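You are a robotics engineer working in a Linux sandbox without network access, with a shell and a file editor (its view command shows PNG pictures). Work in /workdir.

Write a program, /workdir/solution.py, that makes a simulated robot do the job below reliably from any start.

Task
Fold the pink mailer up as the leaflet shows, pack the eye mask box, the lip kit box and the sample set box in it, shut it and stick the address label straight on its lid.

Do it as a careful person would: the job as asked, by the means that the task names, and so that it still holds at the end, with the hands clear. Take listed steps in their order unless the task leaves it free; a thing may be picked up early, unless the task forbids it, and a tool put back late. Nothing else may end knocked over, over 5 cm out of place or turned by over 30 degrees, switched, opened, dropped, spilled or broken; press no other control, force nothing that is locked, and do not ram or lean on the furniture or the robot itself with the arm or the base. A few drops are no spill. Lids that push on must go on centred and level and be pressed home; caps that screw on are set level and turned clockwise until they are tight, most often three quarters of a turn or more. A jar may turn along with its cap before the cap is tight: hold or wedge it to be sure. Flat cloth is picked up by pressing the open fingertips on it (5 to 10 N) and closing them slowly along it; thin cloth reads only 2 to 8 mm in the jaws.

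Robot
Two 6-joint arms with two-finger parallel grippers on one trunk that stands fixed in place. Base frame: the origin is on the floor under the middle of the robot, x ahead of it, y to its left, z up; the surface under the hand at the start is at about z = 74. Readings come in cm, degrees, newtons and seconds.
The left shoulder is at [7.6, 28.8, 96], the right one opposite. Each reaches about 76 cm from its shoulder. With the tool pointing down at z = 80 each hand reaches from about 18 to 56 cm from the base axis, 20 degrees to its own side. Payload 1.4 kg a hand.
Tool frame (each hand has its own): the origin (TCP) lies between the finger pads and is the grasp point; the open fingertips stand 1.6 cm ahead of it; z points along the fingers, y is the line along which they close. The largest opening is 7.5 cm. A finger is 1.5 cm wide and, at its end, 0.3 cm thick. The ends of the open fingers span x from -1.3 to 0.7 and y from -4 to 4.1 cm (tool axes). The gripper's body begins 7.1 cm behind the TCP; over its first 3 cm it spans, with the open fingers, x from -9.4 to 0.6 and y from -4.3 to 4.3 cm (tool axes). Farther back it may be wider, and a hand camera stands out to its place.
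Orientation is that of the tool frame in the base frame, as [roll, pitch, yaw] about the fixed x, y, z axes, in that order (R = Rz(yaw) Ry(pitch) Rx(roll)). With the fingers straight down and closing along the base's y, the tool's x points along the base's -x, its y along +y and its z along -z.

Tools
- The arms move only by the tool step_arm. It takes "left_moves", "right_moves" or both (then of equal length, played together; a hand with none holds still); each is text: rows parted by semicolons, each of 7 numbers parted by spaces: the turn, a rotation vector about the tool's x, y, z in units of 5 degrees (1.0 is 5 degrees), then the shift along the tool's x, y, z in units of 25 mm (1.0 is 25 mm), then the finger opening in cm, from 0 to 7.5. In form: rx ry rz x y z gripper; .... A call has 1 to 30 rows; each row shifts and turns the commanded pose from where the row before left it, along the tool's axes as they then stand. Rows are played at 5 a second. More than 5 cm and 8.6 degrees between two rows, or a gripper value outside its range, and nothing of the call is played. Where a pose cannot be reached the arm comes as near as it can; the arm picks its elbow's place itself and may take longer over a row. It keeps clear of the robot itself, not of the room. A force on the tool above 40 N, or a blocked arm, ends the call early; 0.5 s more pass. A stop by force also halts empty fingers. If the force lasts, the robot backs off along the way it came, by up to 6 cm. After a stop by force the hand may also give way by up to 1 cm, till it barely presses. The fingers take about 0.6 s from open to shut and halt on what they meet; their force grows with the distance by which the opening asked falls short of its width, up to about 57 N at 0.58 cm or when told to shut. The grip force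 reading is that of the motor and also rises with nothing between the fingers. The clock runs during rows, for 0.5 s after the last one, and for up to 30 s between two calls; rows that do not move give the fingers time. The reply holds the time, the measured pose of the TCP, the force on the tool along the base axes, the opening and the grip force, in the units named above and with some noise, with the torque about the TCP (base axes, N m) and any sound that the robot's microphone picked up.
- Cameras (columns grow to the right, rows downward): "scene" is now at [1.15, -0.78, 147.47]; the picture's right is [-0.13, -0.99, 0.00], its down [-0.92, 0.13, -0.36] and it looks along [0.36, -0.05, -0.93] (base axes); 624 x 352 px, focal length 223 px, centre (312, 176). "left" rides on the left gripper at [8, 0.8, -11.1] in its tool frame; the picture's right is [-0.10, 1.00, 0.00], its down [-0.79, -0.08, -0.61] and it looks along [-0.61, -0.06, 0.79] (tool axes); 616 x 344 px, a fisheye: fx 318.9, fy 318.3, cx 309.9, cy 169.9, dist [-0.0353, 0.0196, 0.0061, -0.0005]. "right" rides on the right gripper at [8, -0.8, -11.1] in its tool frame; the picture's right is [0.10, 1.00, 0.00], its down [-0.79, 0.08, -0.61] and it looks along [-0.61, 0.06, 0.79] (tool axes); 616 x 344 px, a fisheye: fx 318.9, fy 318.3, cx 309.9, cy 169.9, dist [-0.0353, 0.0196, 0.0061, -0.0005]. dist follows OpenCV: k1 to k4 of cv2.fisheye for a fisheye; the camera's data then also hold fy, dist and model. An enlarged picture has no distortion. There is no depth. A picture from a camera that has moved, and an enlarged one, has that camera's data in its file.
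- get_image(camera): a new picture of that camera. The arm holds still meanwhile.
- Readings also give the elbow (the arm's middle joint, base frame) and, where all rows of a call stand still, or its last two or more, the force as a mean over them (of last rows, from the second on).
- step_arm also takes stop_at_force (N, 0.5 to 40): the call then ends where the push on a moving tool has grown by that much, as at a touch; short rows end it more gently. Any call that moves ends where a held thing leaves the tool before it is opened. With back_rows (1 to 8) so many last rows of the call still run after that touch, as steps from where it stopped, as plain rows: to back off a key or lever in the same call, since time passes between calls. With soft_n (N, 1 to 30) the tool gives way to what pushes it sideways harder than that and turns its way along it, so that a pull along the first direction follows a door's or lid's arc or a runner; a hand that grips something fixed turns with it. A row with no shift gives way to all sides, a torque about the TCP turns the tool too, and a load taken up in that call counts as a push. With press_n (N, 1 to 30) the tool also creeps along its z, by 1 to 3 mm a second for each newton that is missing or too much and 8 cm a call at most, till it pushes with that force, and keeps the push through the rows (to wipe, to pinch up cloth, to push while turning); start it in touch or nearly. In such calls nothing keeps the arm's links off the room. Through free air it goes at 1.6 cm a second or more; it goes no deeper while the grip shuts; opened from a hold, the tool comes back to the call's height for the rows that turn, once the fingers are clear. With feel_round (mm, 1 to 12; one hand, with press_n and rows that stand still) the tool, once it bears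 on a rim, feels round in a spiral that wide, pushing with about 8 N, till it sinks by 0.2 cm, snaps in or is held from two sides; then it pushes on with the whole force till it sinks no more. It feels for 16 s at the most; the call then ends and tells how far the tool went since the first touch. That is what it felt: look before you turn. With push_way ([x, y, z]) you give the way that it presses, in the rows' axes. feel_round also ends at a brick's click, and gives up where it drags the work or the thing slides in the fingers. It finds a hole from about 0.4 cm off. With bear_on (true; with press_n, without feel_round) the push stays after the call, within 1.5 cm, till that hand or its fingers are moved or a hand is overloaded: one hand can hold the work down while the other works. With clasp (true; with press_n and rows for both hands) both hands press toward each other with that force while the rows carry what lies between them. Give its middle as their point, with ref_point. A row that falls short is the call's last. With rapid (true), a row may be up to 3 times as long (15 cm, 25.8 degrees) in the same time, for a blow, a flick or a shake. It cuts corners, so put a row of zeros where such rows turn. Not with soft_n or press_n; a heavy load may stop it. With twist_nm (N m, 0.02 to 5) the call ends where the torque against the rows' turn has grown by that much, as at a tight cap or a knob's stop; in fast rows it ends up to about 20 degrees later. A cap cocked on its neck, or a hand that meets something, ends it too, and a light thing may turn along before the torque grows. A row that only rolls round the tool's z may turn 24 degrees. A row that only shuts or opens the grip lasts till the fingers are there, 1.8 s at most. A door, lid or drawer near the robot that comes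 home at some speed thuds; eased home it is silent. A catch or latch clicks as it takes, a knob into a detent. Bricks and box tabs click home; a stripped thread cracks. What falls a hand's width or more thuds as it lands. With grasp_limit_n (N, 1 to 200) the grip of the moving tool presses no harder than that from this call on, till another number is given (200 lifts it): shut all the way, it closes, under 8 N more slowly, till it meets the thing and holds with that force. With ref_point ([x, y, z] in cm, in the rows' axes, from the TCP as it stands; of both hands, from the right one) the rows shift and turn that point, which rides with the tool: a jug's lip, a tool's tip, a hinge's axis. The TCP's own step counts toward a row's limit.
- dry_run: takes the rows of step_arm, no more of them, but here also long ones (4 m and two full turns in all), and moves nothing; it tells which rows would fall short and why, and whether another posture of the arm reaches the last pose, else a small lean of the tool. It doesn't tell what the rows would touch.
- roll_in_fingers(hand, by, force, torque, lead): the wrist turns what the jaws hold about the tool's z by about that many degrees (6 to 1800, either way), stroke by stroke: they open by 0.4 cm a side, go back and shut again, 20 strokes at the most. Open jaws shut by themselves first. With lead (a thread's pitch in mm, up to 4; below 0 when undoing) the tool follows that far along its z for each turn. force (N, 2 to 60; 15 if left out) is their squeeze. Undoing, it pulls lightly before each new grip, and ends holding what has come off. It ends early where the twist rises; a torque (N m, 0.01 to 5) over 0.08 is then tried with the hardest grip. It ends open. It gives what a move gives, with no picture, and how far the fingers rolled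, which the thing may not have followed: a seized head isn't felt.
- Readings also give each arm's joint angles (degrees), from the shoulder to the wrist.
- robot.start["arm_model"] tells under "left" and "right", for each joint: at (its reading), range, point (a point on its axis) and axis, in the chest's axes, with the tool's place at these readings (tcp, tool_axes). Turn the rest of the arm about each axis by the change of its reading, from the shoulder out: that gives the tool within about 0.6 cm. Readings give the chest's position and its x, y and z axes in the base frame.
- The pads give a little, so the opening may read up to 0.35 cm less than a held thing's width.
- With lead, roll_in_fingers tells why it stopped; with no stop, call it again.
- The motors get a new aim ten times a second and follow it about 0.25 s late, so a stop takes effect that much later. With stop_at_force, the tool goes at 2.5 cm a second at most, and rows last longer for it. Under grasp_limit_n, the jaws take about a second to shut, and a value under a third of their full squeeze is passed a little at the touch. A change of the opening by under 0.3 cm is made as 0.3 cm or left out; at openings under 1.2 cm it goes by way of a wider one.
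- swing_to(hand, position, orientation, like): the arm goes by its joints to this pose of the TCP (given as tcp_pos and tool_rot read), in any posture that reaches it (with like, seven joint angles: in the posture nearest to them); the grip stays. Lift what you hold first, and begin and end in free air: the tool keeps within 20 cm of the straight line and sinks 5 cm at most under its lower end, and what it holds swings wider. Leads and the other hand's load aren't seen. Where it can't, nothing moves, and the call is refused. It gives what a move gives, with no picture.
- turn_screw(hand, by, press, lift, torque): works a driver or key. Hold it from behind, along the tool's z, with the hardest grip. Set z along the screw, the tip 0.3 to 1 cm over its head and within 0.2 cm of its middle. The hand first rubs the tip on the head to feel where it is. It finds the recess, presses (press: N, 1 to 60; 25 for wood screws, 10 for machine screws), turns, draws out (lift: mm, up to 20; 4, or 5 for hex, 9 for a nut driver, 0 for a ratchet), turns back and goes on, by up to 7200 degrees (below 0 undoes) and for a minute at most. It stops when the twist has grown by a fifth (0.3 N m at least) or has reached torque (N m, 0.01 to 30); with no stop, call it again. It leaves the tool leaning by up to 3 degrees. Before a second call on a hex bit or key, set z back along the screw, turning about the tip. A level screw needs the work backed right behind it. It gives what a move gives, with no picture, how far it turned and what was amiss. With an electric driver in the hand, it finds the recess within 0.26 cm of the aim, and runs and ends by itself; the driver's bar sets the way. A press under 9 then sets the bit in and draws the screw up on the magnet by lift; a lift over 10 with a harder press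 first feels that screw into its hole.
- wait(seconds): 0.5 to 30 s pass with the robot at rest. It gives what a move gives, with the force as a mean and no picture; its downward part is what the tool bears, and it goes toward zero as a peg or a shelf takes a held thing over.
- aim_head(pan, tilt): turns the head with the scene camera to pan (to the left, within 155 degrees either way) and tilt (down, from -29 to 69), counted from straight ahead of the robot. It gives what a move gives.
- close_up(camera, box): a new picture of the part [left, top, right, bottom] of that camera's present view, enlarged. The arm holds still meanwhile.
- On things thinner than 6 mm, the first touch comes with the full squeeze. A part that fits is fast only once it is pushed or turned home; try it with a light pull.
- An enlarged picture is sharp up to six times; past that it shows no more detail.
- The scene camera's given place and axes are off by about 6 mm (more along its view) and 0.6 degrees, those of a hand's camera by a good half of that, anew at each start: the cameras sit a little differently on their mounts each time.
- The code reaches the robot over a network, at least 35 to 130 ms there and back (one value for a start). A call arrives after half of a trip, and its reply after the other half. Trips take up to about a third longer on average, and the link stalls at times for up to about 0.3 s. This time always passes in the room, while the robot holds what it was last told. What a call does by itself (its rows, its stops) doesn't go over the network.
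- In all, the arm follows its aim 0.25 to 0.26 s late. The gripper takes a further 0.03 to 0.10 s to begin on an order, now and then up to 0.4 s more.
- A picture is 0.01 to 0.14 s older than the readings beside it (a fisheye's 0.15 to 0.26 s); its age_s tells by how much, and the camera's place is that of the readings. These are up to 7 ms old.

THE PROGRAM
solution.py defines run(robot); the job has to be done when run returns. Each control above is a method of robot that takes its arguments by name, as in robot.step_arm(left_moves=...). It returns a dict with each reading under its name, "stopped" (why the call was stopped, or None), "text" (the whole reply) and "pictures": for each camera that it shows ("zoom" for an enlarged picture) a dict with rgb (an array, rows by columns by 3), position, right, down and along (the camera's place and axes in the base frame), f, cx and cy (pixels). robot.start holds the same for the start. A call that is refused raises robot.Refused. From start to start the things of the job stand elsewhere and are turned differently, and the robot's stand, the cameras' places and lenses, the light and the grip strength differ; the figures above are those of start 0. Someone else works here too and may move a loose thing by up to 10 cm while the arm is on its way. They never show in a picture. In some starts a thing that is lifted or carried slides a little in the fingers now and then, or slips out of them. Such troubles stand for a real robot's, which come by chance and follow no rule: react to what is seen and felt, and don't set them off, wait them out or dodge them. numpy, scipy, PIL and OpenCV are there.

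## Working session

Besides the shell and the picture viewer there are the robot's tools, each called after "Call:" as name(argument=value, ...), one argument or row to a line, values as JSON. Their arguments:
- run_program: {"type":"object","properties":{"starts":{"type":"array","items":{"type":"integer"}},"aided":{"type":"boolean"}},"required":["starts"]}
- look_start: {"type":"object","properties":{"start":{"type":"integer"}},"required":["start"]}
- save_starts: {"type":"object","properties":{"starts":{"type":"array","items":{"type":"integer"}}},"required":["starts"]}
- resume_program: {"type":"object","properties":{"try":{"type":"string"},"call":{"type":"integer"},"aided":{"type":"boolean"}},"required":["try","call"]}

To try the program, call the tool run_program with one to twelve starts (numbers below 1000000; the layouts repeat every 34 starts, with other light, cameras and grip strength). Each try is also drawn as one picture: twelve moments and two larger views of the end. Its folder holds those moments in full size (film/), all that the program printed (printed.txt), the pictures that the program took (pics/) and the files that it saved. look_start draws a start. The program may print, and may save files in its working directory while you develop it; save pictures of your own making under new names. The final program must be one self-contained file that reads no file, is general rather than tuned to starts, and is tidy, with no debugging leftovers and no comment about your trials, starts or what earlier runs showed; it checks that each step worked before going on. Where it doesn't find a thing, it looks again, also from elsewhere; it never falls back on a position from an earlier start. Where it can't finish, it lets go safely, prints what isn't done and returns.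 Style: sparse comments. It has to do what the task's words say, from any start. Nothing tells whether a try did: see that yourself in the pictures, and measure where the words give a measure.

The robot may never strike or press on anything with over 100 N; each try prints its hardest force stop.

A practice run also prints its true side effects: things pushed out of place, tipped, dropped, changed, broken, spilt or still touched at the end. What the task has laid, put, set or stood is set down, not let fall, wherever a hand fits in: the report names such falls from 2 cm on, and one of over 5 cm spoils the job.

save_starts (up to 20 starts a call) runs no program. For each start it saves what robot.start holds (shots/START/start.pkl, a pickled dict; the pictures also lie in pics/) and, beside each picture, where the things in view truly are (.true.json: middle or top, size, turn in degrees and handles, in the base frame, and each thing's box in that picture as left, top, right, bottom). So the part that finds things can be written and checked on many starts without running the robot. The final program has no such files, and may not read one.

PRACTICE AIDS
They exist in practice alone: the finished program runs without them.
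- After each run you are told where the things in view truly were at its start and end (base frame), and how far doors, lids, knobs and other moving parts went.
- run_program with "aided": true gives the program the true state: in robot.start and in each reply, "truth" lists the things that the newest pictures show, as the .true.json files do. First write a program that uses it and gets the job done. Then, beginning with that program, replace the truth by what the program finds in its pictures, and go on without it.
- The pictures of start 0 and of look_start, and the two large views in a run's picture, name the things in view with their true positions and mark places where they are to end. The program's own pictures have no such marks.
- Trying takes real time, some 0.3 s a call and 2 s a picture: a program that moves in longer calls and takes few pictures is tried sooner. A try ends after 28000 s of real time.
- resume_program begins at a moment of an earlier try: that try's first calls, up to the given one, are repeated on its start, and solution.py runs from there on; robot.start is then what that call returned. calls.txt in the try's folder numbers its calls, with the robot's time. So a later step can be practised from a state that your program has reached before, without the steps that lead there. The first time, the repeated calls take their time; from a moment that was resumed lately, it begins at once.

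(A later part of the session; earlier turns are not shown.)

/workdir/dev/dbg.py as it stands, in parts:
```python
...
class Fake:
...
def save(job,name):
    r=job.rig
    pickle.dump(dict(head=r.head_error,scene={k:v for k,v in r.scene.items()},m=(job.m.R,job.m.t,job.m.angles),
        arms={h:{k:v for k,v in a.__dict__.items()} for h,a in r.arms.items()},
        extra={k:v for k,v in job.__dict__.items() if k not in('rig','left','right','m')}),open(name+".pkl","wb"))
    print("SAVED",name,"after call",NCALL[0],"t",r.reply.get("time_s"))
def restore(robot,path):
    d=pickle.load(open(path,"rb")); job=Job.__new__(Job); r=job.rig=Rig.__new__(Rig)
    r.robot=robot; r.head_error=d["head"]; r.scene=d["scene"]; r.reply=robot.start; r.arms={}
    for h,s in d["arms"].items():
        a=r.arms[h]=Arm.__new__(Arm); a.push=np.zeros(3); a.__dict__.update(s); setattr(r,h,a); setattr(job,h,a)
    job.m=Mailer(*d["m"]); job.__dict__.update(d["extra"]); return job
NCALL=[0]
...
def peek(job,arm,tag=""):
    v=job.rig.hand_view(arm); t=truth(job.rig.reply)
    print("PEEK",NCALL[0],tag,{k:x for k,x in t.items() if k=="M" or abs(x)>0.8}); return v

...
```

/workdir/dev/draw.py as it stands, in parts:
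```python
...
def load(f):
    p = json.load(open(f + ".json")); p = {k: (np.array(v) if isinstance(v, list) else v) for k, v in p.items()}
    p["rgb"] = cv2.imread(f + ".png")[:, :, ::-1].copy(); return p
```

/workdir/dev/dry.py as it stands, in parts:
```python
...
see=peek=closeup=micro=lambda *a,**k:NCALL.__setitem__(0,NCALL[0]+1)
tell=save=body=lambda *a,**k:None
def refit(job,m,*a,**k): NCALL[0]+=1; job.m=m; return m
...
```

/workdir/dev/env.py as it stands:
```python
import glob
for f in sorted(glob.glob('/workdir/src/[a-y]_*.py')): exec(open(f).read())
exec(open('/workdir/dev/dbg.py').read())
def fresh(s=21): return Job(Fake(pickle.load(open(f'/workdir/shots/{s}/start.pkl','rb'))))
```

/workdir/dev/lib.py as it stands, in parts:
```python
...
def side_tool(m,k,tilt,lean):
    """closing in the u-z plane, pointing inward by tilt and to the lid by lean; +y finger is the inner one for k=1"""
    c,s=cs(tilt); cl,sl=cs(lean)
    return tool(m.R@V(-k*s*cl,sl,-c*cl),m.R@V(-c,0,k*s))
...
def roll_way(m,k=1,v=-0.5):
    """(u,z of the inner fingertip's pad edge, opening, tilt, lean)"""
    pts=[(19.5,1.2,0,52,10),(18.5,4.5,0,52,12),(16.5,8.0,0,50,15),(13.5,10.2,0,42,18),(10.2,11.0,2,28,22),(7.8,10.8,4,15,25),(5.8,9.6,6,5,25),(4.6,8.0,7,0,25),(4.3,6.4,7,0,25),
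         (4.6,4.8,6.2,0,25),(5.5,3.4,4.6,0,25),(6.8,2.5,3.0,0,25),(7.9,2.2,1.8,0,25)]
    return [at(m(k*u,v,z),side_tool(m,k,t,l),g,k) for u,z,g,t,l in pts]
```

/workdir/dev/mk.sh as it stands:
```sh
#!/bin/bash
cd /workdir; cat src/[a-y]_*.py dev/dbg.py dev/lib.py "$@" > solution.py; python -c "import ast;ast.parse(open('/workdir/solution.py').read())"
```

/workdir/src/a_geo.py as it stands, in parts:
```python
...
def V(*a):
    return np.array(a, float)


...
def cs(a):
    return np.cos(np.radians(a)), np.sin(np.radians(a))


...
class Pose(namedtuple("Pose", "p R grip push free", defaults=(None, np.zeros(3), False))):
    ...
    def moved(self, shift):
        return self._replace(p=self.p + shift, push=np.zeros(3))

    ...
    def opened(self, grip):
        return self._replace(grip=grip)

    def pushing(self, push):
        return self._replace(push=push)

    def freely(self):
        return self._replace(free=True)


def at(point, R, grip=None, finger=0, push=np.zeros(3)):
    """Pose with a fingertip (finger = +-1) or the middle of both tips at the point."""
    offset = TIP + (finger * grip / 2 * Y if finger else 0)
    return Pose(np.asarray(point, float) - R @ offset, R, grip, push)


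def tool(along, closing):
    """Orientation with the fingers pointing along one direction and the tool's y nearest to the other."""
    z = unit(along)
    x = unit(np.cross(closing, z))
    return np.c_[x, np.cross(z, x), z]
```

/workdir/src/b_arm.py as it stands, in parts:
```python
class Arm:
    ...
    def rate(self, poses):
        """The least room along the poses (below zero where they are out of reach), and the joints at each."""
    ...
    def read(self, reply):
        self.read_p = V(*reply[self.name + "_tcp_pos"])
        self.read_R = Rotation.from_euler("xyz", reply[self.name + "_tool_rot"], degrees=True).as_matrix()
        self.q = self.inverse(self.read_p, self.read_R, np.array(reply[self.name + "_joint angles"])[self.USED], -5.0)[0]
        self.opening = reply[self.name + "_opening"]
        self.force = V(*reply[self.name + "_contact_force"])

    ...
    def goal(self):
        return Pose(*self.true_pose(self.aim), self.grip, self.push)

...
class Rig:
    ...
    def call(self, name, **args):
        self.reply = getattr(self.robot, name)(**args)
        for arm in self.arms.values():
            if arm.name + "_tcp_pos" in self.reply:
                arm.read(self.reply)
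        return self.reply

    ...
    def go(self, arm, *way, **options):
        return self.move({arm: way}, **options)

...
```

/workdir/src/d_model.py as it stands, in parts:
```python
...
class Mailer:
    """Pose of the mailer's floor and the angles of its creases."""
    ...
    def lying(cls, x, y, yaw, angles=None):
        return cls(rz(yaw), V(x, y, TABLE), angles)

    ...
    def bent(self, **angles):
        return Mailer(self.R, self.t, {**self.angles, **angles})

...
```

Call:
resume_program(
  try="044_start4",
  call=145,
  aided=true,
)

```text
start 4: the program ran to its end; ended at 489 s after 27 calls; force stops 0; side effects: parcel left back ear is still touched; parcel right inner is still touched; parcel lid is still touched; picture: runs/049_start4/film.png
truly, at the start (base frame, cm): pink mailer middle [36.6, -5.0, 74.1], turned -91.0 degrees; eye mask box middle [46.0, -43.1, 74.8], turned -52.0 degrees; pink mailer inside top [37.0, -5.0, 74.3], turned -91.0 degrees; lip kit box middle [29.1, -38.5, 74.8], turned -45.0 degrees; sample set box middle [51.3, -26.4, 74.8], turned 76.0 degrees; address label middle [39.3, 32.5, 81.5], turned -111.0 degrees; pink mailer right inner wall middle [36.3, -24.4, 74.1], turned to 0.0 degrees (shut 90.0, open 0.0); label feeder middle [42.6, 31.2, 77.7], turned -111.0 degrees; pink mailer right wall top middle [36.4, -21.0, 74.1], turned to 0.0 degrees (shut 90.0, open 0.0); pink mailer right front ear middle [27.5, -16.5, 74.1], turned to -0.0 degrees (shut 90.0, open 0.0); pink mailer right outer wall middle [36.4, -17.5, 74.1], turned to -0.0 degrees (shut 90.0, open 0.0); pink mailer right back ear middle [45.4, -16.8, 74.1], turned to 0.0 degrees (shut 90.0, open 0.0); pink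 mailer front wall middle [27.6, -4.9, 74.1], turned to 0.0 degrees (shut 90.0, open 0.0); pink mailer left inner wall middle [37.0, 14.4, 74.1], turned to 0.0 degrees (shut 90.0, open 0.0); mailer leaflet middle [63.4, 36.2, 87.3], turned -90.0 degrees; pink mailer left wall top middle [36.9, 11.0, 74.1], turned to 0.0 degrees (shut 90.0, open 0.0)
truly, at the end (base frame, cm): pink mailer middle [37.3, -7.2, 74.1], turned -90.0 degrees; eye mask box middle [46.0, -43.1, 74.8], turned -52.0 degrees; pink mailer inside top [37.7, -7.2, 74.3], turned -90.0 degrees; lip kit box middle [29.1, -38.5, 74.8], turned -45.0 degrees; sample set box middle [51.3, -26.4, 74.8], turned 76.0 degrees; address label middle [39.3, 32.5, 81.5], turned -111.0 degrees; pink mailer right inner wall middle [37.4, -15.2, 77.9], turned to 112.9 degrees (shut 90.0, open 0.0); pink mailer right outer wall middle [37.4, -16.6, 77.3], turned to 89.6 degrees (shut 90.0, open 0.0); pink mailer right wall top middle [37.4, -16.3, 80.7], turned to 50.9 degrees (shut 90.0, open 0.0); pink mailer left back ear middle [40.4, 1.8, 77.1], turned to 90.7 degrees (shut 90.0, open 0.0); pink mailer right front ear middle [33.6, -16.3, 77.5], turned to 89.5 degrees (shut 90.0, open 0.0); pink mailer right back ear middle [40.6, -16.2, 77.1], turned to 89.5 degrees (shut 90.0, open 0.0); pink mailer left front ear middle [33.4, 2.1, 77.5], turned to 82.8 degrees (shut 90.0, open 0.0); pink mailer left outer wall middle [37.2, 5.3, 74.2], turned to 0.6 degrees (shut 90.0, open 0.0); pink mailer left wall top middle [37.2, 8.8, 74.2], turned to 0.1 degrees (shut 90.0, open 0.0); pink mailer left lid wing middle [44.0, 3.4, 86.2], turned to -0.6 degrees (shut 90.0, open 0.0)
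truly, parts that move: pink mailer right inner wall turns from 90 (shut) to 0 (open) degrees: 0 at the start, 0 to 120.4 on the way, 112.9 at the end; pink mailer right wall top turns from 90 (shut) to 0 (open) degrees: 0 at the start, 0 to 61 on the way, 50.9 at the end; pink mailer right front ear turns from 90 (shut) to 0 (open) degrees: -0 at the start, -0 to 90 on the way, 89.5 at the end; pink mailer right outer wall turns from 90 (shut) to 0 (open) degrees: -0 at the start, -0 to 90.4 on the way, 89.6 at the end; pink mailer right back ear turns from 90 (shut) to 0 (open) degrees: 0 at the start, 0 to 90 on the way, 89.5 at the end; pink mailer front wall turns from 90 (shut) to 0 (open) degrees: 0 at the start, 0 to 90.6 on the way, 89.9 at the end; pink mailer left inner wall turns from 90 (shut) to 0 (open) degrees: 0 at the start, -0.1 to 0 on the way, -0.1 at the end; pink mailer left wall top turns from 90 (shut) to 0 (open) degrees: 0 at the start, 0 to 0.1 on the way, 0.1 at the end
': 90.0, 'earBR': 90.0, 'front': 90.4, 'wingR': -9.9, 'back': 82.0}
   FIT [36.62 -7.12 74.  ] -89.2 tilt 0 {'front': (89, 1.5), 'back': (81, 0.2)} 0.69 166
GRIP L 151 0.89 7.8
GRIP ear 152 0.89 9.0
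GRIP ears 157 0.89 8.6
SEE 158  {'M': ([37.1, -7.1, 74.3], -89.0, 1), 'innerR': 119.1, 'outerR': 90.4, 'topR': 60.5, 'earFR': 90.0, 'earBR': 90.0, 'front': 89.9, 'back': 82.2, 'wingR': -9.9, 'earFL': 82.9}
   FIT [36.46 -7.57 74.  ] -88.4 tilt 0 {'front': (89, 1.3), 'back': (81, 0.7), 'earBL': (90, 8.0), 'earFL': (90, 8.0)} 0.64 111
SAVED leftears after call 158 t None
GRIP pinch 160 0.89 8.3
8 [161] left tip [-8.75  1.91  3.27] goal [-8.99  1.79  2.8 ] F [0.14 1.3  7.6 ] dq [-0.19 -0.37 -0.73  0.83 -0.69 -0.2 ] open 0.2
GRIP 8 161 0.89 8.3
PEEK 162  {'M': ([37.3, -7.2, 74.2], -89.0, 1), 'innerR': 119.0, 'outerR': 90.4, 'topR': 60.6, 'earBL': 91.0, 'earFR': 90.0, 'earBR': 90.0, 'earFL': 82.8, 'back~': 83, 'front~': 91}
16 [163] left tip [-8.85  1.63  3.02] goal [-8.99  1.79  2.8 ] F [ 0.1 -0.6 17.2] dq [-0.02 -0.13 -0.58  1.04 -0.74 -0.2 ] open 0.2
GRIP 16 163 0.89 7.8
PEEK 164  {'M': ([37.3, -7.2, 74.2], -89.0, 1), 'innerR': 119.0, 'outerR': 90.4, 'topR': 60.6, 'earBL': 91.0, 'earFR': 90.0, 'earBR': 90.0, 'earFL': 82.8, 'back~': 84, 'front~': 91}
28 [165] left tip [-9.22  1.15  2.22] goal [-8.99  1.79  2.8 ] F [-0.53 -2.09 27.1 ] dq [ 0.24  0.68  0.    0.9  -0.51 -0.08] open 0.2
GRIP 28 165 0.89 8.0
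PEEK 166  {'M': ([37.3, -7.2, 74.3], -89.0, 1), 'innerR': 119.0, 'outerR': 90.4, 'topR': 60.6, 'earBL': 91.2, 'earFR': 90.0, 'earFL': 82.8, 'earBR': 90.0, 'back~': 85, 'front~': 92}
SAVED upright after call 166 t None
drag [167] right tip [ 8.67 -0.35  3.38] goal [ 8.44 -0.2   3.59] F [1.44 1.26 3.9 ] dq [-0.36 -0.27  1.38 -1.4   0.7  -1.43] open 0.89
GRIP 8 167 0.89 8.5
PEEK 168  {'M': ([37.3, -7.2, 74.1], -90.0, 0), 'innerR': 118.9, 'outerR': 90.4, 'topR': 60.7, 'earBL': 91.3, 'earFR': 90.0, 'earFL': 82.8, 'earBR': 90.0, 'back~': 86, 'front~': 88}
drag [169] right tip [ 8.79 -0.55  3.18] goal [ 8.44 -0.2   3.59] F [0.13 0.6  9.4 ] dq [-0.41 -0.02  1.44 -1.15  0.67 -1.42] open 0.89
GRIP 14 169 0.89 8.5
PEEK 170  {'M': ([37.3, -7.2, 74.1], -90.0, 0), 'innerR': 118.6, 'outerR': 90.4, 'topR': 61.0, 'earBL': 91.2, 'earFR': 90.0, 'earFL': 82.8, 'earBR': 90.0, 'back~': 86, 'front~': 88}
PEEK 172 open {'M': ([37.3, -7.2, 74.1], -90.0, 0), 'innerR': 112.9, 'outerR': 89.6, 'topR': 50.9, 'earBL': 90.7, 'earFR': 89.5, 'earBR': 89.5, 'earFL': 82.8, 'back~': 90, 'front~': 80}
```

```bash
cd /workdir && cat > dev/e.py <<'EOF'
def run(robot):
    job=restore(robot,"/workdir/runs/049_start4/leftears.pkl"); NCALL[0]=158; rig=job.rig; m=job.m
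    L,Rt=job.left,job.right; A=Rt.goal
    c,s=cs(44); R=tool(m.R@V(c,0,-s),-m.R[:,1])
    if R[2,0]<0: R=tool(m.R@V(c,0,-s),m.R[:,1])
    def J(z,g): return at(m(-7.0,0,z),R,g)
    rig.go(L,J(12,7).freely(),J(7.3,7)); peek(job,L)
    rig.go(L,J(6.4,7),J(6.4,7).pushing(-12*Z),speed=1); tell(job,L); peek(job,L); see(job,uvz=(-4,0,3),half=20)
    B=A.opened(1.8); rig.go(Rt,B,B,B); peek(job,L)
    rig.go(L,*[J(6.3,g).pushing(-12*Z) for g in (6.5,6,5.5,5,4.5,4.5)]); tell(job,L); peek(job,L); save(job,"J")
    rig.go(Rt,*[A]*8,grasp_limit_n=8); peek(job,Rt)
    for F in (8,14,20):
        rig.go(Rt,A.pushing(-F*Z),A.pushing(-F*Z)); tell(job,Rt,"drag",1); peek(job,Rt)
    C=Rt.pose; rig.go(Rt,C.opened(0),*[C.opened(3)]*4); peek(job,Rt,"open")
EOF
dev/mk.sh dev/e.py && python dev/dry.py | grep -v GRIP
```

```text
Traceback (most recent call last):
  File "/workdir/dev/dry.py", line 32, in <module>
    run(Dry()); print("dry ok",NCALL[0])
    ~~~^^^^^^^
  File "<string>", line 919, in run
  File "<string>", line 335, in go
  File "/workdir/dev/dry.py", line 23, in move
    pl={a:[s[0] for s in _plan(a,ways[a],cn[a])] if a in ways else [a.aim] for a in (self.left,self.right)}
                         ~~~~~^^^^^^^^^^^^^^^^^
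  File "<string>", line 248, in plan
  File "<string>", line 265, in travel
Failed: the left hand cannot reach [36.  1. 87.]
```

```bash
cd /workdir && cat > dev/t.py <<'EOF'
exec(open('/workdir/dev/env.py').read()); exec(open('/workdir/dev/lib.py').read())
job=restore(Fake(pickle.load(open('/workdir/shots/4/start.pkl','rb'))),"/workdir/runs/049_start4/leftears.pkl")
L,Rt=job.left,job.right
for x,y,yaw in ((36.5,-7.6,-88.4),(38,-7,-90),(38,-3,-80),(36,-7,-75)):
  m=Mailer.lying(x,y,yaw)
  for a in (44,55,70):
    c,s=cs(a)
    for sg in (1,-1):
        R=tool(m.R@V(c,0,-s),sg*m.R[:,1])
        r,q=L.rate([at(m(-7,0,6.4),R,7)]); print((x,y,yaw),a,"cam up" if R[2,0]>0 else "cam down",round(r,1),q[0].round())
EOF
python dev/t.py
```

```text
(36.5, -7.6, -88.4) 44 cam down 8.2 [ 33.  28. 118.   2.  54. -39.]
(36.5, -7.6, -88.4) 44 cam up -15.8 [ 25.  34. 127.  -8.  50. 128.]
(36.5, -7.6, -88.4) 55 cam down 11.2 [ 37.  29. 109.  17.  64. -40.]
(36.5, -7.6, -88.4) 55 cam up -15.4 [ 28.  31. 122.   7.  60. 128.]
(36.5, -7.6, -88.4) 70 cam down 12.7 [ 42.  36.  94.  35.  76. -39.]
(36.5, -7.6, -88.4) 70 cam up -15.9 [ 33.  30. 112.  26.  74. 128.]
(38, -7, -90) 44 cam down 8.2 [ 31.  30. 114.   7.  52. -43.]
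(38, -7, -90) 44 cam up -13.1 [ 22.  37. 122.  -1.  49. 127.]
(38, -7, -90) 55 cam down 11.2 [ 35.  32. 105.  20.  62. -44.]
(38, -7, -90) 55 cam up -12.1 [ 25.  33. 117.  12.  59. 126.]
(38, -7, -90) 70 cam down 12.7 [ 40.  38.  91.  37.  75. -43.]
(38, -7, -90) 70 cam up -14.4 [ 30.  33. 108.  29.  73. 128.]
(38, -3, -80) 44 cam down 8.2 [ 28.  22. 127.  -3.  56. -36.]
(38, -3, -80) 44 cam up -16.8 [ 19.  30. 137. -15.  51. 128.]
(38, -3, -80) 55 cam down 11.1 [ 32.  24. 118.  12.  65. -36.]
(38, -3, -80) 55 cam up -16.5 [ 22.  26. 131.   2.  61. 128.]
(38, -3, -80) 70 cam down 12.6 [ 37.  30. 103.  31.  77. -35.]
(38, -3, -80) 70 cam up -17.0 [ 28.  25. 121.  21.  74. 128.]
(36, -7, -75) 44 cam down 8.2 [ 38.  21. 131. -12.  65. -22.]
(36, -7, -75) 44 cam up -22.7 [ 30.  29. 144. -30.  60. 128.]
(36, -7, -75) 55 cam down 11.2 [ 41.  23. 120.   6.  72. -23.]
(36, -7, -75) 55 cam up -22.0 [ 33.  24. 137.  -9.  68. 128.]
(36, -7, -75) 70 cam down 12.7 [ 45.  31. 102.  29.  80. -23.]
(36, -7, -75) 70 cam up -22.1 [ 37.  23. 124.  16.  78. 128.]
```

```bash
cd /workdir && sed -i 's/for a in (44,55,70)/for a in (18,24,30)/; s/for sg in (1,-1)/for sg in (1,)/' dev/t.py && python dev/t.py
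```

```text
(36.5, -7.6, -88.4) 18 cam down 0.9 [ 25.  36. 135. -47.  33. -25.]
(36.5, -7.6, -88.4) 24 cam down 2.5 [ 27.  32. 132. -32.  37. -31.]
(36.5, -7.6, -88.4) 30 cam down 4.3 [ 29.  29. 128. -20.  42. -34.]
(38, -7, -90) 18 cam down 0.9 [ 23.  37. 130. -39.  30. -30.]
(38, -7, -90) 24 cam down 2.5 [ 24.  34. 127. -25.  34. -35.]
(38, -7, -90) 30 cam down 4.2 [ 26.  31. 123. -14.  40. -39.]
(38, -3, -80) 18 cam down 0.8 [ 19.  33. 143. -55.  35. -22.]
(38, -3, -80) 24 cam down 2.5 [ 21.  28. 141. -40.  39. -28.]
(38, -3, -80) 30 cam down 4.2 [ 23.  25. 137. -27.  44. -31.]
(36, -7, -75) 18 cam down 0.9 [ 31.  34. 148. -69.  49. -11.]
(36, -7, -75) 24 cam down 2.6 [ 32.  28. 146. -54.  53. -15.]
(36, -7, -75) 30 cam down 4.3 [ 34.  24. 142. -40.  56. -18.]
```

```bash
cd /workdir && python - <<'EOF'
s=open('/workdir/dev/e.py').read()
s=s.replace("c,s=cs(44); R=tool(m.R@V(c,0,-s),-m.R[:,1])\n    if R[2,0]<0: R=tool(m.R@V(c,0,-s),m.R[:,1])","c,s=cs(22); R=tool(m.R@V(c,0,-s),m.R[:,1])")
s=s.replace("m(-7.0,0,z)","m(-7.5,0,z)")
open('/workdir/dev/e.py','w').write(s)
EOF
dev/mk.sh dev/e.py && python dev/dry.py | grep -v GRIP
```

```text
dry ok 177
```

Call:
resume_program(
  try="049_start4",
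  call=158,
  aided=true,
)

```text
start 4: the program ran to its end; ended at 494 s after 19 calls; force stops 0; side effects: parcel right inner is still touched; parcel front is still touched; parcel left front ear is still touched; parcel left back ear is still touched; picture: runs/050_start4/film.png
truly, at the start (base frame, cm): pink mailer middle [36.6, -5.0, 74.1], turned -91.0 degrees; eye mask box middle [46.0, -43.1, 74.8], turned -52.0 degrees; pink mailer inside top [37.0, -5.0, 74.3], turned -91.0 degrees; lip kit box middle [29.1, -38.5, 74.8], turned -45.0 degrees; sample set box middle [51.3, -26.4, 74.8], turned 76.0 degrees; address label middle [39.3, 32.5, 81.5], turned -111.0 degrees; pink mailer right inner wall middle [36.3, -24.4, 74.1], turned to 0.0 degrees (shut 90.0, open 0.0); label feeder middle [42.6, 31.2, 77.7], turned -111.0 degrees; pink mailer right wall top middle [36.4, -21.0, 74.1], turned to 0.0 degrees (shut 90.0, open 0.0); pink mailer right front ear middle [27.5, -16.5, 74.1], turned to -0.0 degrees (shut 90.0, open 0.0); pink mailer right outer wall middle [36.4, -17.5, 74.1], turned to -0.0 degrees (shut 90.0, open 0.0); pink mailer right back ear middle [45.4, -16.8, 74.1], turned to 0.0 degrees (shut 90.0, open 0.0); pink mailer front wall middle [27.6, -4.9, 74.1], turned to 0.0 degrees (shut 90.0, open 0.0); pink mailer left inner wall middle [37.0, 14.4, 74.1], turned to 0.0 degrees (shut 90.0, open 0.0); mailer leaflet middle [63.4, 36.2, 87.3], turned -90.0 degrees; pink mailer left wall top middle [36.9, 11.0, 74.1], turned to 0.0 degrees (shut 90.0, open 0.0)
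truly, at the end (base frame, cm): pink mailer middle [36.9, -7.4, 74.1], turned -91.0 degrees; eye mask box middle [46.0, -43.1, 74.8], turned -52.0 degrees; pink mailer inside top [37.3, -7.4, 74.3], turned -91.0 degrees; lip kit box middle [29.1, -38.5, 74.8], turned -45.0 degrees; sample set box middle [51.3, -26.4, 74.8], turned 76.0 degrees; address label middle [39.3, 32.5, 81.5], turned -111.0 degrees; pink mailer right front ear middle [33.5, -16.4, 77.1], turned to 90.0 degrees (shut 90.0, open 0.0); pink mailer right outer wall middle [36.7, -16.7, 77.3], turned to 90.4 degrees (shut 90.0, open 0.0); pink mailer right inner wall middle [36.7, -16.1, 77.7], turned to 119.9 degrees (shut 90.0, open 0.0); pink mailer left front ear middle [33.8, 2.2, 77.1], turned to 77.4 degrees (shut 90.0, open 0.0); pink mailer right wall top middle [36.7, -16.4, 80.6], turned to 58.8 degrees (shut 90.0, open 0.0); pink mailer left back ear middle [40.8, 1.5, 77.5], turned to 89.5 degrees (shut 90.0, open 0.0); pink mailer left outer wall middle [37.2, 5.1, 74.2], turned to 0.2 degrees (shut 90.0, open 0.0); pink mailer left wall top middle [37.2, 8.5, 74.2], turned to 0.0 degrees (shut 90.0, open 0.0); pink mailer left lid wing middle [44.7, 2.9, 86.1], turned to -0.6 degrees (shut 90.0, open 0.0); pink mailer front wall middle [31.1, -7.3, 77.3], turned to 91.3 degrees (shut 90.0, open 0.0)
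truly, parts that move: pink mailer right inner wall turns from 90 (shut) to 0 (open) degrees: 0 at the start, 0 to 120.6 on the way, 119.9 at the end; pink mailer right wall top turns from 90 (shut) to 0 (open) degrees: 0 at the start, 0 to 60.7 on the way, 58.8 at the end; pink mailer right front ear turns from 90 (shut) to 0 (open) degrees: -0 at the start, -0 to 90 on the way, 90 at the end; pink mailer right outer wall turns from 90 (shut) to 0 (open) degrees: -0 at the start, -0 to 90.4 on the way, 90.4 at the end; pink mailer right back ear turns from 90 (shut) to 0 (open) degrees: 0 at the start, 0 to 90 on the way, 90 at the end; pink mailer front wall turns from 90 (shut) to 0 (open) degrees: 0 at the start, 0 to 91.4 on the way, 91.3 at the end; pink mailer left inner wall turns from 90 (shut) to 0 (open) degrees: 0 at the start, -0.1 to 0 on the way, -0.1 at the end; pink mailer left wall top turns from 90 (shut) to 0 (open) degrees: 0 at the start, 0 to 0.1 on the way, 0 at the end
.1, 74.3], -89.0, 1), 'innerR': 119.1, 'outerR': 90.4, 'topR': 60.5, 'earFR': 90.0, 'earFL': 82.9, 'earBL': 91.5, 'front': 89.8, 'back~': 83}
 [161] left tip [-7.36 -0.52  6.15] goal [-7.5 -0.   6.4] F [-1.88 -3.55 14.6 ] dq [ 0.49  0.24  0.59 -0.48 -0.35 -1.5 ] open 6.96
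PEEK 162  {'M': ([37.1, -7.1, 74.3], -89.0, 1), 'innerR': 119.1, 'outerR': 90.4, 'topR': 60.5, 'earFR': 90.0, 'earFL': 82.9, 'earBL': 99.7, 'front': 89.7, 'back~': 82}
SEE 163  {'M': ([37.1, -7.1, 74.3], -89.0, 1), 'innerR': 119.1, 'outerR': 90.4, 'topR': 60.5, 'earFR': 90.0, 'earFL': 82.9, 'earBL': 99.7, 'front': 89.7, 'back~': 82}
PEEK 165  {'M': ([37.2, -7.2, 74.1], -89.0, 0), 'innerR': 112.9, 'topR': 53.1, 'outerR': 89.5, 'earFR': 89.5, 'earFL': 83.1, 'earBL': 99.1, 'front': 84.9, 'back~': 83}
 [166] left tip [-7.54 -0.83  5.76] goal [-7.5 -0.   6.3] F [ 0.78 -1.02 13.1 ] dq [ 0.43  0.39  0.57  0.36 -0.17  0.7 ] open 4.52
PEEK 167  {'M': ([37.3, -7.2, 74.2], -89.0, 0), 'innerR': 112.9, 'topR': 52.2, 'outerR': 89.4, 'earFR': 89.5, 'earFL': 80.1, 'earBL': 91.6, 'front': 91.4, 'back~': 86}
SAVED J after call 167 t None
PEEK 169  {'M': ([37.3, -7.1, 74.2], -89.0, 0), 'innerR': 120.6, 'topR': 58.7, 'outerR': 90.4, 'earFR': 90.0, 'earFL': 80.3, 'earBL': 91.6, 'front': 91.4, 'back~': 84}
drag [170] right tip [ 8.64 -0.27  3.62] goal [ 8.46 -0.21  3.58] F [1.73 0.95 6.7 ] dq [-0.5  -0.75  1.26 -1.07  0.44 -1.53] open 0.89
PEEK 171  {'M': ([37.3, -7.2, 74.1], -89.0, 0), 'innerR': 119.8, 'topR': 59.7, 'outerR': 90.4, 'earFR': 90.0, 'earFL': 80.2, 'earBL': 91.6, 'front': 91.4, 'back~': 83}
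drag [172] right tip [ 8.7  -0.51  3.42] goal [ 8.46 -0.21  3.58] F [-0.34  1.71 10.2 ] dq [-0.4  -0.46  1.2  -0.61  0.43 -1.52] open 0.89
PEEK 173  {'M': ([37.3, -7.2, 74.1], -89.0, 0), 'innerR': 119.3, 'outerR': 90.4, 'topR': 60.3, 'earFR': 90.0, 'earFL': 80.1, 'earBL': 91.6, 'front': 91.4, 'back~': 84}
   NOTE 174 right hand out of reach, approached as far as the arm can: row 2 (row 2: the arm would meet the robot's body; short by 1.4 cm and 3.0 degrees)
drag [174] right tip [ 8.82 -0.55  3.18] goal [ 9.26 -0.56  3.19] F [-2.04  1.86 10.8 ] dq [0. 0. 0. 0. 0. 0.] open 0.89
PEEK 175  {'M': ([37.3, -7.2, 74.1], -89.0, 0), 'innerR': 118.9, 'outerR': 90.4, 'topR': 60.7, 'earFR': 90.0, 'earFL': 80.0, 'earBL': 91.6, 'front': 91.4, 'back~': 84}
PEEK 177 open {'M': ([36.9, -7.4, 74.1], -91.0, 0), 'earFR': 90.0, 'outerR': 90.4, 'innerR': 119.9, 'earFL': 77.4, 'topR': 58.8, 'earBL': 89.5, 'front': 91.3, 'back~': 82}
```

```bash
cd /workdir && cat > dev/e.py <<'EOF'
def run(robot):
    job=restore(robot,"/workdir/runs/049_start4/leftears.pkl"); NCALL[0]=158; rig=job.rig; m=job.m
    L,Rt=job.left,job.right; A=Rt.goal
    c,s=cs(22); R=tool(m.R@V(c,0,-s),m.R[:,1])
    def J(z,g): return at(m(-7.5,0.4,z),R,g)
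    rig.go(L,J(12,7).freely(),J(7.3,7))
    rig.go(L,J(6.4,7),J(6.4,7).pushing(-12*Z),speed=1); tell(job,L)
    way=roll_way(m)
    rig.go(Rt,*way[11:6:-1]); peek(job,L)
    rig.go(L,*[J(6.3,g).pushing(-12*Z) for g in (6.5,6,5.5,5,4.5,4.5)]); tell(job,L); peek(job,L); see(job,uvz=(0,0,3),half=20); save(job,"J")
    for a,b in ((8,10),(10,12),(12,13)):
        rig.go(Rt,*way[a:b],speed=1.5); tell(job,Rt,b,1); peek(job,Rt)
    A=at(m(9.0,-0.5,2.8),side_tool(m,1,0,25),0,1)
    rig.go(Rt,*[A]*6,grasp_limit_n=12); peek(job,Rt)
    for F in (8,14):
        rig.go(Rt,A.pushing(-F*Z),A.pushing(-F*Z)); tell(job,Rt,"drag",1); peek(job,Rt)
    C=Rt.pose; rig.go(Rt,C.opened(0),*[C.opened(3)]*4); peek(job,Rt,"open")
EOF
dev/mk.sh dev/e.py && python dev/dry.py | grep -v GRIP
```

```text
dry ok 179
```

Call:
resume_program(
  try="049_start4",
  call=158,
  aided=true,
)

```text
start 4: the program ran to its end; ended at 497 s after 21 calls; force stops 0; side effects: parcel right inner is still touched; parcel left back ear is still touched; picture: runs/051_start4/film.png
truly, at the start (base frame, cm): pink mailer middle [36.6, -5.0, 74.1], turned -91.0 degrees; eye mask box middle [46.0, -43.1, 74.8], turned -52.0 degrees; pink mailer inside top [37.0, -5.0, 74.3], turned -91.0 degrees; lip kit box middle [29.1, -38.5, 74.8], turned -45.0 degrees; sample set box middle [51.3, -26.4, 74.8], turned 76.0 degrees; address label middle [39.3, 32.5, 81.5], turned -111.0 degrees; pink mailer right inner wall middle [36.3, -24.4, 74.1], turned to 0.0 degrees (shut 90.0, open 0.0); label feeder middle [42.6, 31.2, 77.7], turned -111.0 degrees; pink mailer right wall top middle [36.4, -21.0, 74.1], turned to 0.0 degrees (shut 90.0, open 0.0); pink mailer right front ear middle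 [27.5, -16.5, 74.1], turned to -0.0 degrees (shut 90.0, open 0.0); pink mailer right outer wall middle [36.4, -17.5, 74.1], turned to -0.0 degrees (shut 90.0, open 0.0); pink mailer right back ear middle [45.4, -16.8, 74.1], turned to 0.0 degrees (shut 90.0, open 0.0); pink mailer front wall middle [27.6, -4.9, 74.1], turned to 0.0 degrees (shut 90.0, open 0.0); pink mailer left inner wall middle [37.0, 14.4, 74.1], turned to 0.0 degrees (shut 90.0, open 0.0); mailer leaflet middle [63.4, 36.2, 87.3], turned -90.0 degrees; pink mailer left wall top middle [36.9, 11.0, 74.1], turned to 0.0 degrees (shut 90.0, open 0.0)
truly, at the end (base frame, cm): pink mailer middle [36.6, -7.3, 74.1], turned -91.0 degrees; eye mask box middle [46.0, -43.1, 74.8], turned -52.0 degrees; pink mailer inside top [37.0, -7.3, 74.3], turned -91.0 degrees; lip kit box middle [29.1, -38.5, 74.8], turned -45.0 degrees; sample set box middle [51.3, -26.4, 74.8], turned 76.0 degrees; address label middle [39.3, 32.5, 81.5], turned -111.0 degrees; pink mailer right inner wall middle [36.4, -19.8, 76.1], turned to 122.1 degrees (shut 90.0, open 0.0); pink mailer right outer wall middle [36.4, -19.7, 75.1], turned to 17.5 degrees (shut 90.0, open 0.0); pink mailer left back ear middle [40.6, 1.6, 77.6], turned to 89.4 degrees (shut 90.0, open 0.0); pink mailer right front ear middle [30.8, -16.5, 78.1], turned to 83.6 degrees (shut 90.0, open 0.0); pink mailer right back ear middle [40.3, -16.5, 77.6], turned to 88.0 degrees (shut 90.0, open 0.0); pink mailer right wall top middle [36.3, -22.8, 76.4], turned to 52.2 degrees (shut 90.0, open 0.0); pink mailer left front ear middle [31.1, 2.2, 78.1], turned to 81.2 degrees (shut 90.0, open 0.0); pink mailer left outer wall middle [36.8, 5.2, 74.2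], turned to 0.3 degrees (shut 90.0, open 0.0); pink mailer left lid wing middle [44.9, 3.1, 86.1], turned to -0.6 degrees (shut 90.0, open 0.0); pink mailer left wall top middle [36.9, 8.7, 74.2], turned to 0.1 degrees (shut 90.0, open 0.0)
truly, parts that move: pink mailer right inner wall turns from 90 (shut) to 0 (open) degrees: 0 at the start, 0 to 122.1 on the way, 122.1 at the end; pink mailer right wall top turns from 90 (shut) to 0 (open) degrees: 0 at the start, 0 to 60.5 on the way, 52.2 at the end; pink mailer right front ear turns from 90 (shut) to 0 (open) degrees: -0 at the start, -0 to 90.8 on the way, 83.6 at the end; pink mailer right outer wall turns from 90 (shut) to 0 (open) degrees: -0 at the start, -0 to 90.4 on the way, 17.5 at the end; pink mailer right back ear turns from 90 (shut) to 0 (open) degrees: 0 at the start, 0 to 91.1 on the way, 88 at the end; pink mailer front wall turns from 90 (shut) to 0 (open) degrees: 0 at the start, 0 to 89.9 on the way, 89.9 at the end; pink mailer left inner wall turns from 90 (shut) to 0 (open) degrees: 0 at the start, 0 to 0 on the way, 0 at the end; pink mailer left wall top turns from 90 (shut) to 0 (open) degrees: 0 at the start, 0 to 0.1 on the way, 0.1 at the end
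 0.52 -0.75] open 4.52
PEEK 164  {'M': ([37.1, -7.1, 74.2], -89.0, 0), 'innerR': 72.8, 'earBL': 93.3, 'earFL': 81.3, 'topR': 34.4, 'earFR': 83.7, 'wingR': -9.9, 'outerR': 50.9, 'back~': 93, 'front~': 74}
SEE 165  {'M': ([37.1, -7.1, 74.2], -89.0, 0), 'innerR': 72.8, 'earBL': 93.3, 'earFL': 81.3, 'topR': 34.4, 'earFR': 83.7, 'wingR': -9.9, 'outerR': 50.9, 'earBR': 88.4, 'back~': 92, 'front~': 74}
SAVED J after call 165 t None
10 [166] right tip [ 5.78 -0.09  5.77] goal [ 4.61 -0.51  4.79] F [ 2.14 -2.36  7.6 ] dq [-0.28 -2.47  0.48  1.09  3.37 -1.3 ] open 6.4
PEEK 167  {'M': ([37.1, -7.1, 74.1], -89.0, 0), 'innerR': 77.2, 'earBL': 93.2, 'earFR': 64.5, 'earFL': 81.2, 'earBR': 88.4, 'outerR': 37.3, 'topR': 38.3, 'wingR': -9.9, 'back~': 91, 'front~': 72}
12 [168] right tip [ 8.82 -0.05  3.19] goal [ 6.81 -0.51  2.49] F [5.63 0.55 8.69] dq [-1.15 -2.25  0.78  1.87  6.68 -3.56] open 5.25
PEEK 169  {'M': ([37.1, -7.1, 74.1], -89.0, 0), 'innerR': 77.9, 'earFR': 53.8, 'outerR': 11.1, 'earBL': 93.6, 'earBR': 86.8, 'earFL': 81.2, 'topR': 45.5, 'back~': 91, 'front~': 80}
   NOTE 170 stopped in row 1 (right hand): the held thing left the tool; the commanded pose is now the measured one
13 [170] right tip [ 8.74 -0.05  2.61] goal [ 9.05 -0.04  2.62] F [ 0.78 -0.72  0.8 ] dq [0. 0. 0. 0. 0. 0.] open 2.41
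PEEK 171  {'M': ([37.2, -7.0, 74.1], -89.0, 0), 'innerR': 116.4, 'outerR': 13.9, 'earBR': 87.4, 'earBL': 91.6, 'earFR': 86.4, 'topR': 52.0, 'earFL': 81.2, 'back~': 83, 'front~': 52}
PEEK 173  {'M': ([37.2, -6.8, 74.1], -89.0, 0), 'innerR': 115.7, 'outerR': 20.1, 'earBR': 91.1, 'earFR': 90.8, 'earBL': 91.5, 'topR': 50.7, 'earFL': 81.2, 'back~': 82, 'front~': 52}
drag [174] right tip [ 9.26 -1.6   2.12] goal [ 9.01 -0.51  2.79] F [0.24 1.19 7.2 ] dq [ 0.3   0.74  0.39  1.3  -0.15 -0.08] open 0.07
PEEK 175  {'M': ([36.6, -7.1, 74.1], -91.0, 0), 'innerR': 120.7, 'outerR': 20.3, 'earFR': 88.8, 'earBL': 91.4, 'earBR': 89.5, 'topR': 51.8, 'earFL': 81.2, 'front~': 54, 'back~': 81}
drag [176] right tip [ 9.33 -1.73  2.01] goal [ 9.01 -0.51  2.79] F [-0.94  1.93  9.6 ] dq [ 0.41  0.96  0.34  1.57  0.05 -0.09] open 0.07
PEEK 177  {'M': ([36.6, -7.1, 74.1], -91.0, 0), 'innerR': 120.7, 'outerR': 20.5, 'earFR': 88.9, 'earBL': 91.4, 'earBR': 89.6, 'topR': 51.8, 'earFL': 81.2, 'front~': 54, 'back~': 81}
PEEK 179 open {'M': ([36.6, -7.3, 74.1], -91.0, 0), 'innerR': 122.1, 'outerR': 17.5, 'earBL': 89.4, 'earFR': 83.6, 'earBR': 88.0, 'topR': 52.2, 'earFL': 81.2, 'back~': 80, 'front~': 53}
```

```bash
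cd /workdir && cat > dev/e.py <<'EOF'
def run(robot):
    job=restore(robot,"/workdir/runs/040_start4/pre.pkl"); NCALL[0]=97; rig=job.rig; m=job.m
    L,Rt=job.left,job.right; U=m.R[:,0]
    rig.go(L,L.goal.moved(-2.2*Z),speed=1)
    m=refit(job,m.bent(front=90),dict(front=2,back=5,outerR=8,innerR=4)); save(job,"pre")
    def P(u,z,g,t,l): return at(m(u,-0.3,z),side_tool(m,1,t,l),g,1)
    way=[P(*p) for p in ((19.5,1.2,0,52,10),(18.5,4.5,0,52,12),(16.5,8.0,0,52,14),(13.5,10.2,1,52,16),(10.2,11.0,4,52,18),(7.8,10.4,6.5,54,20),(6.5,8.8,7,56,20),(6.5,7.2,6.6,58,20),(6.9,6.0,6,60,20))]
    rig.go(Rt,way[0].moved(5*U+5*Z).freely(),way[0].moved(5*U),way[0])
    for a,b in ((1,5),(5,7),(7,9)):
        rig.go(Rt,*way[a:b],speed=1.5); tell(job,Rt,b,1); peek(job,Rt)
    rig.go(Rt,way[-1].pushing(-15*Z)); tell(job,Rt,"press",1); peek(job,Rt)
    rig.go(Rt,way[-1].pushing(-28*Z)); tell(job,Rt,"press",1); peek(job,Rt); see(job,uvz=(6,0,3),half=20)
    rig.call("wait",seconds=6); tell(job,Rt,"press",1); peek(job,Rt); save(job,"pressed")
    for p,F in (((6.9,5.1,4.0,45,22),15),((7.2,4.3,2.8,30,24),10),((7.75,3.6,1.9,15,25),6),((8.5,3.2,0.6,0,25),4)):
        rig.go(Rt,P(*p).pushing(-F*Z),speed=1.0,spin=4); tell(job,Rt,p,1); peek(job,Rt)
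    C=Rt.pose; rig.go(Rt,C.opened(0.6),*[C.opened(3)]*4); peek(job,Rt,"open")
EOF
dev/mk.sh dev/e.py && python dev/dry.py | grep -v GRIP
```

```text
dry ok 123
```

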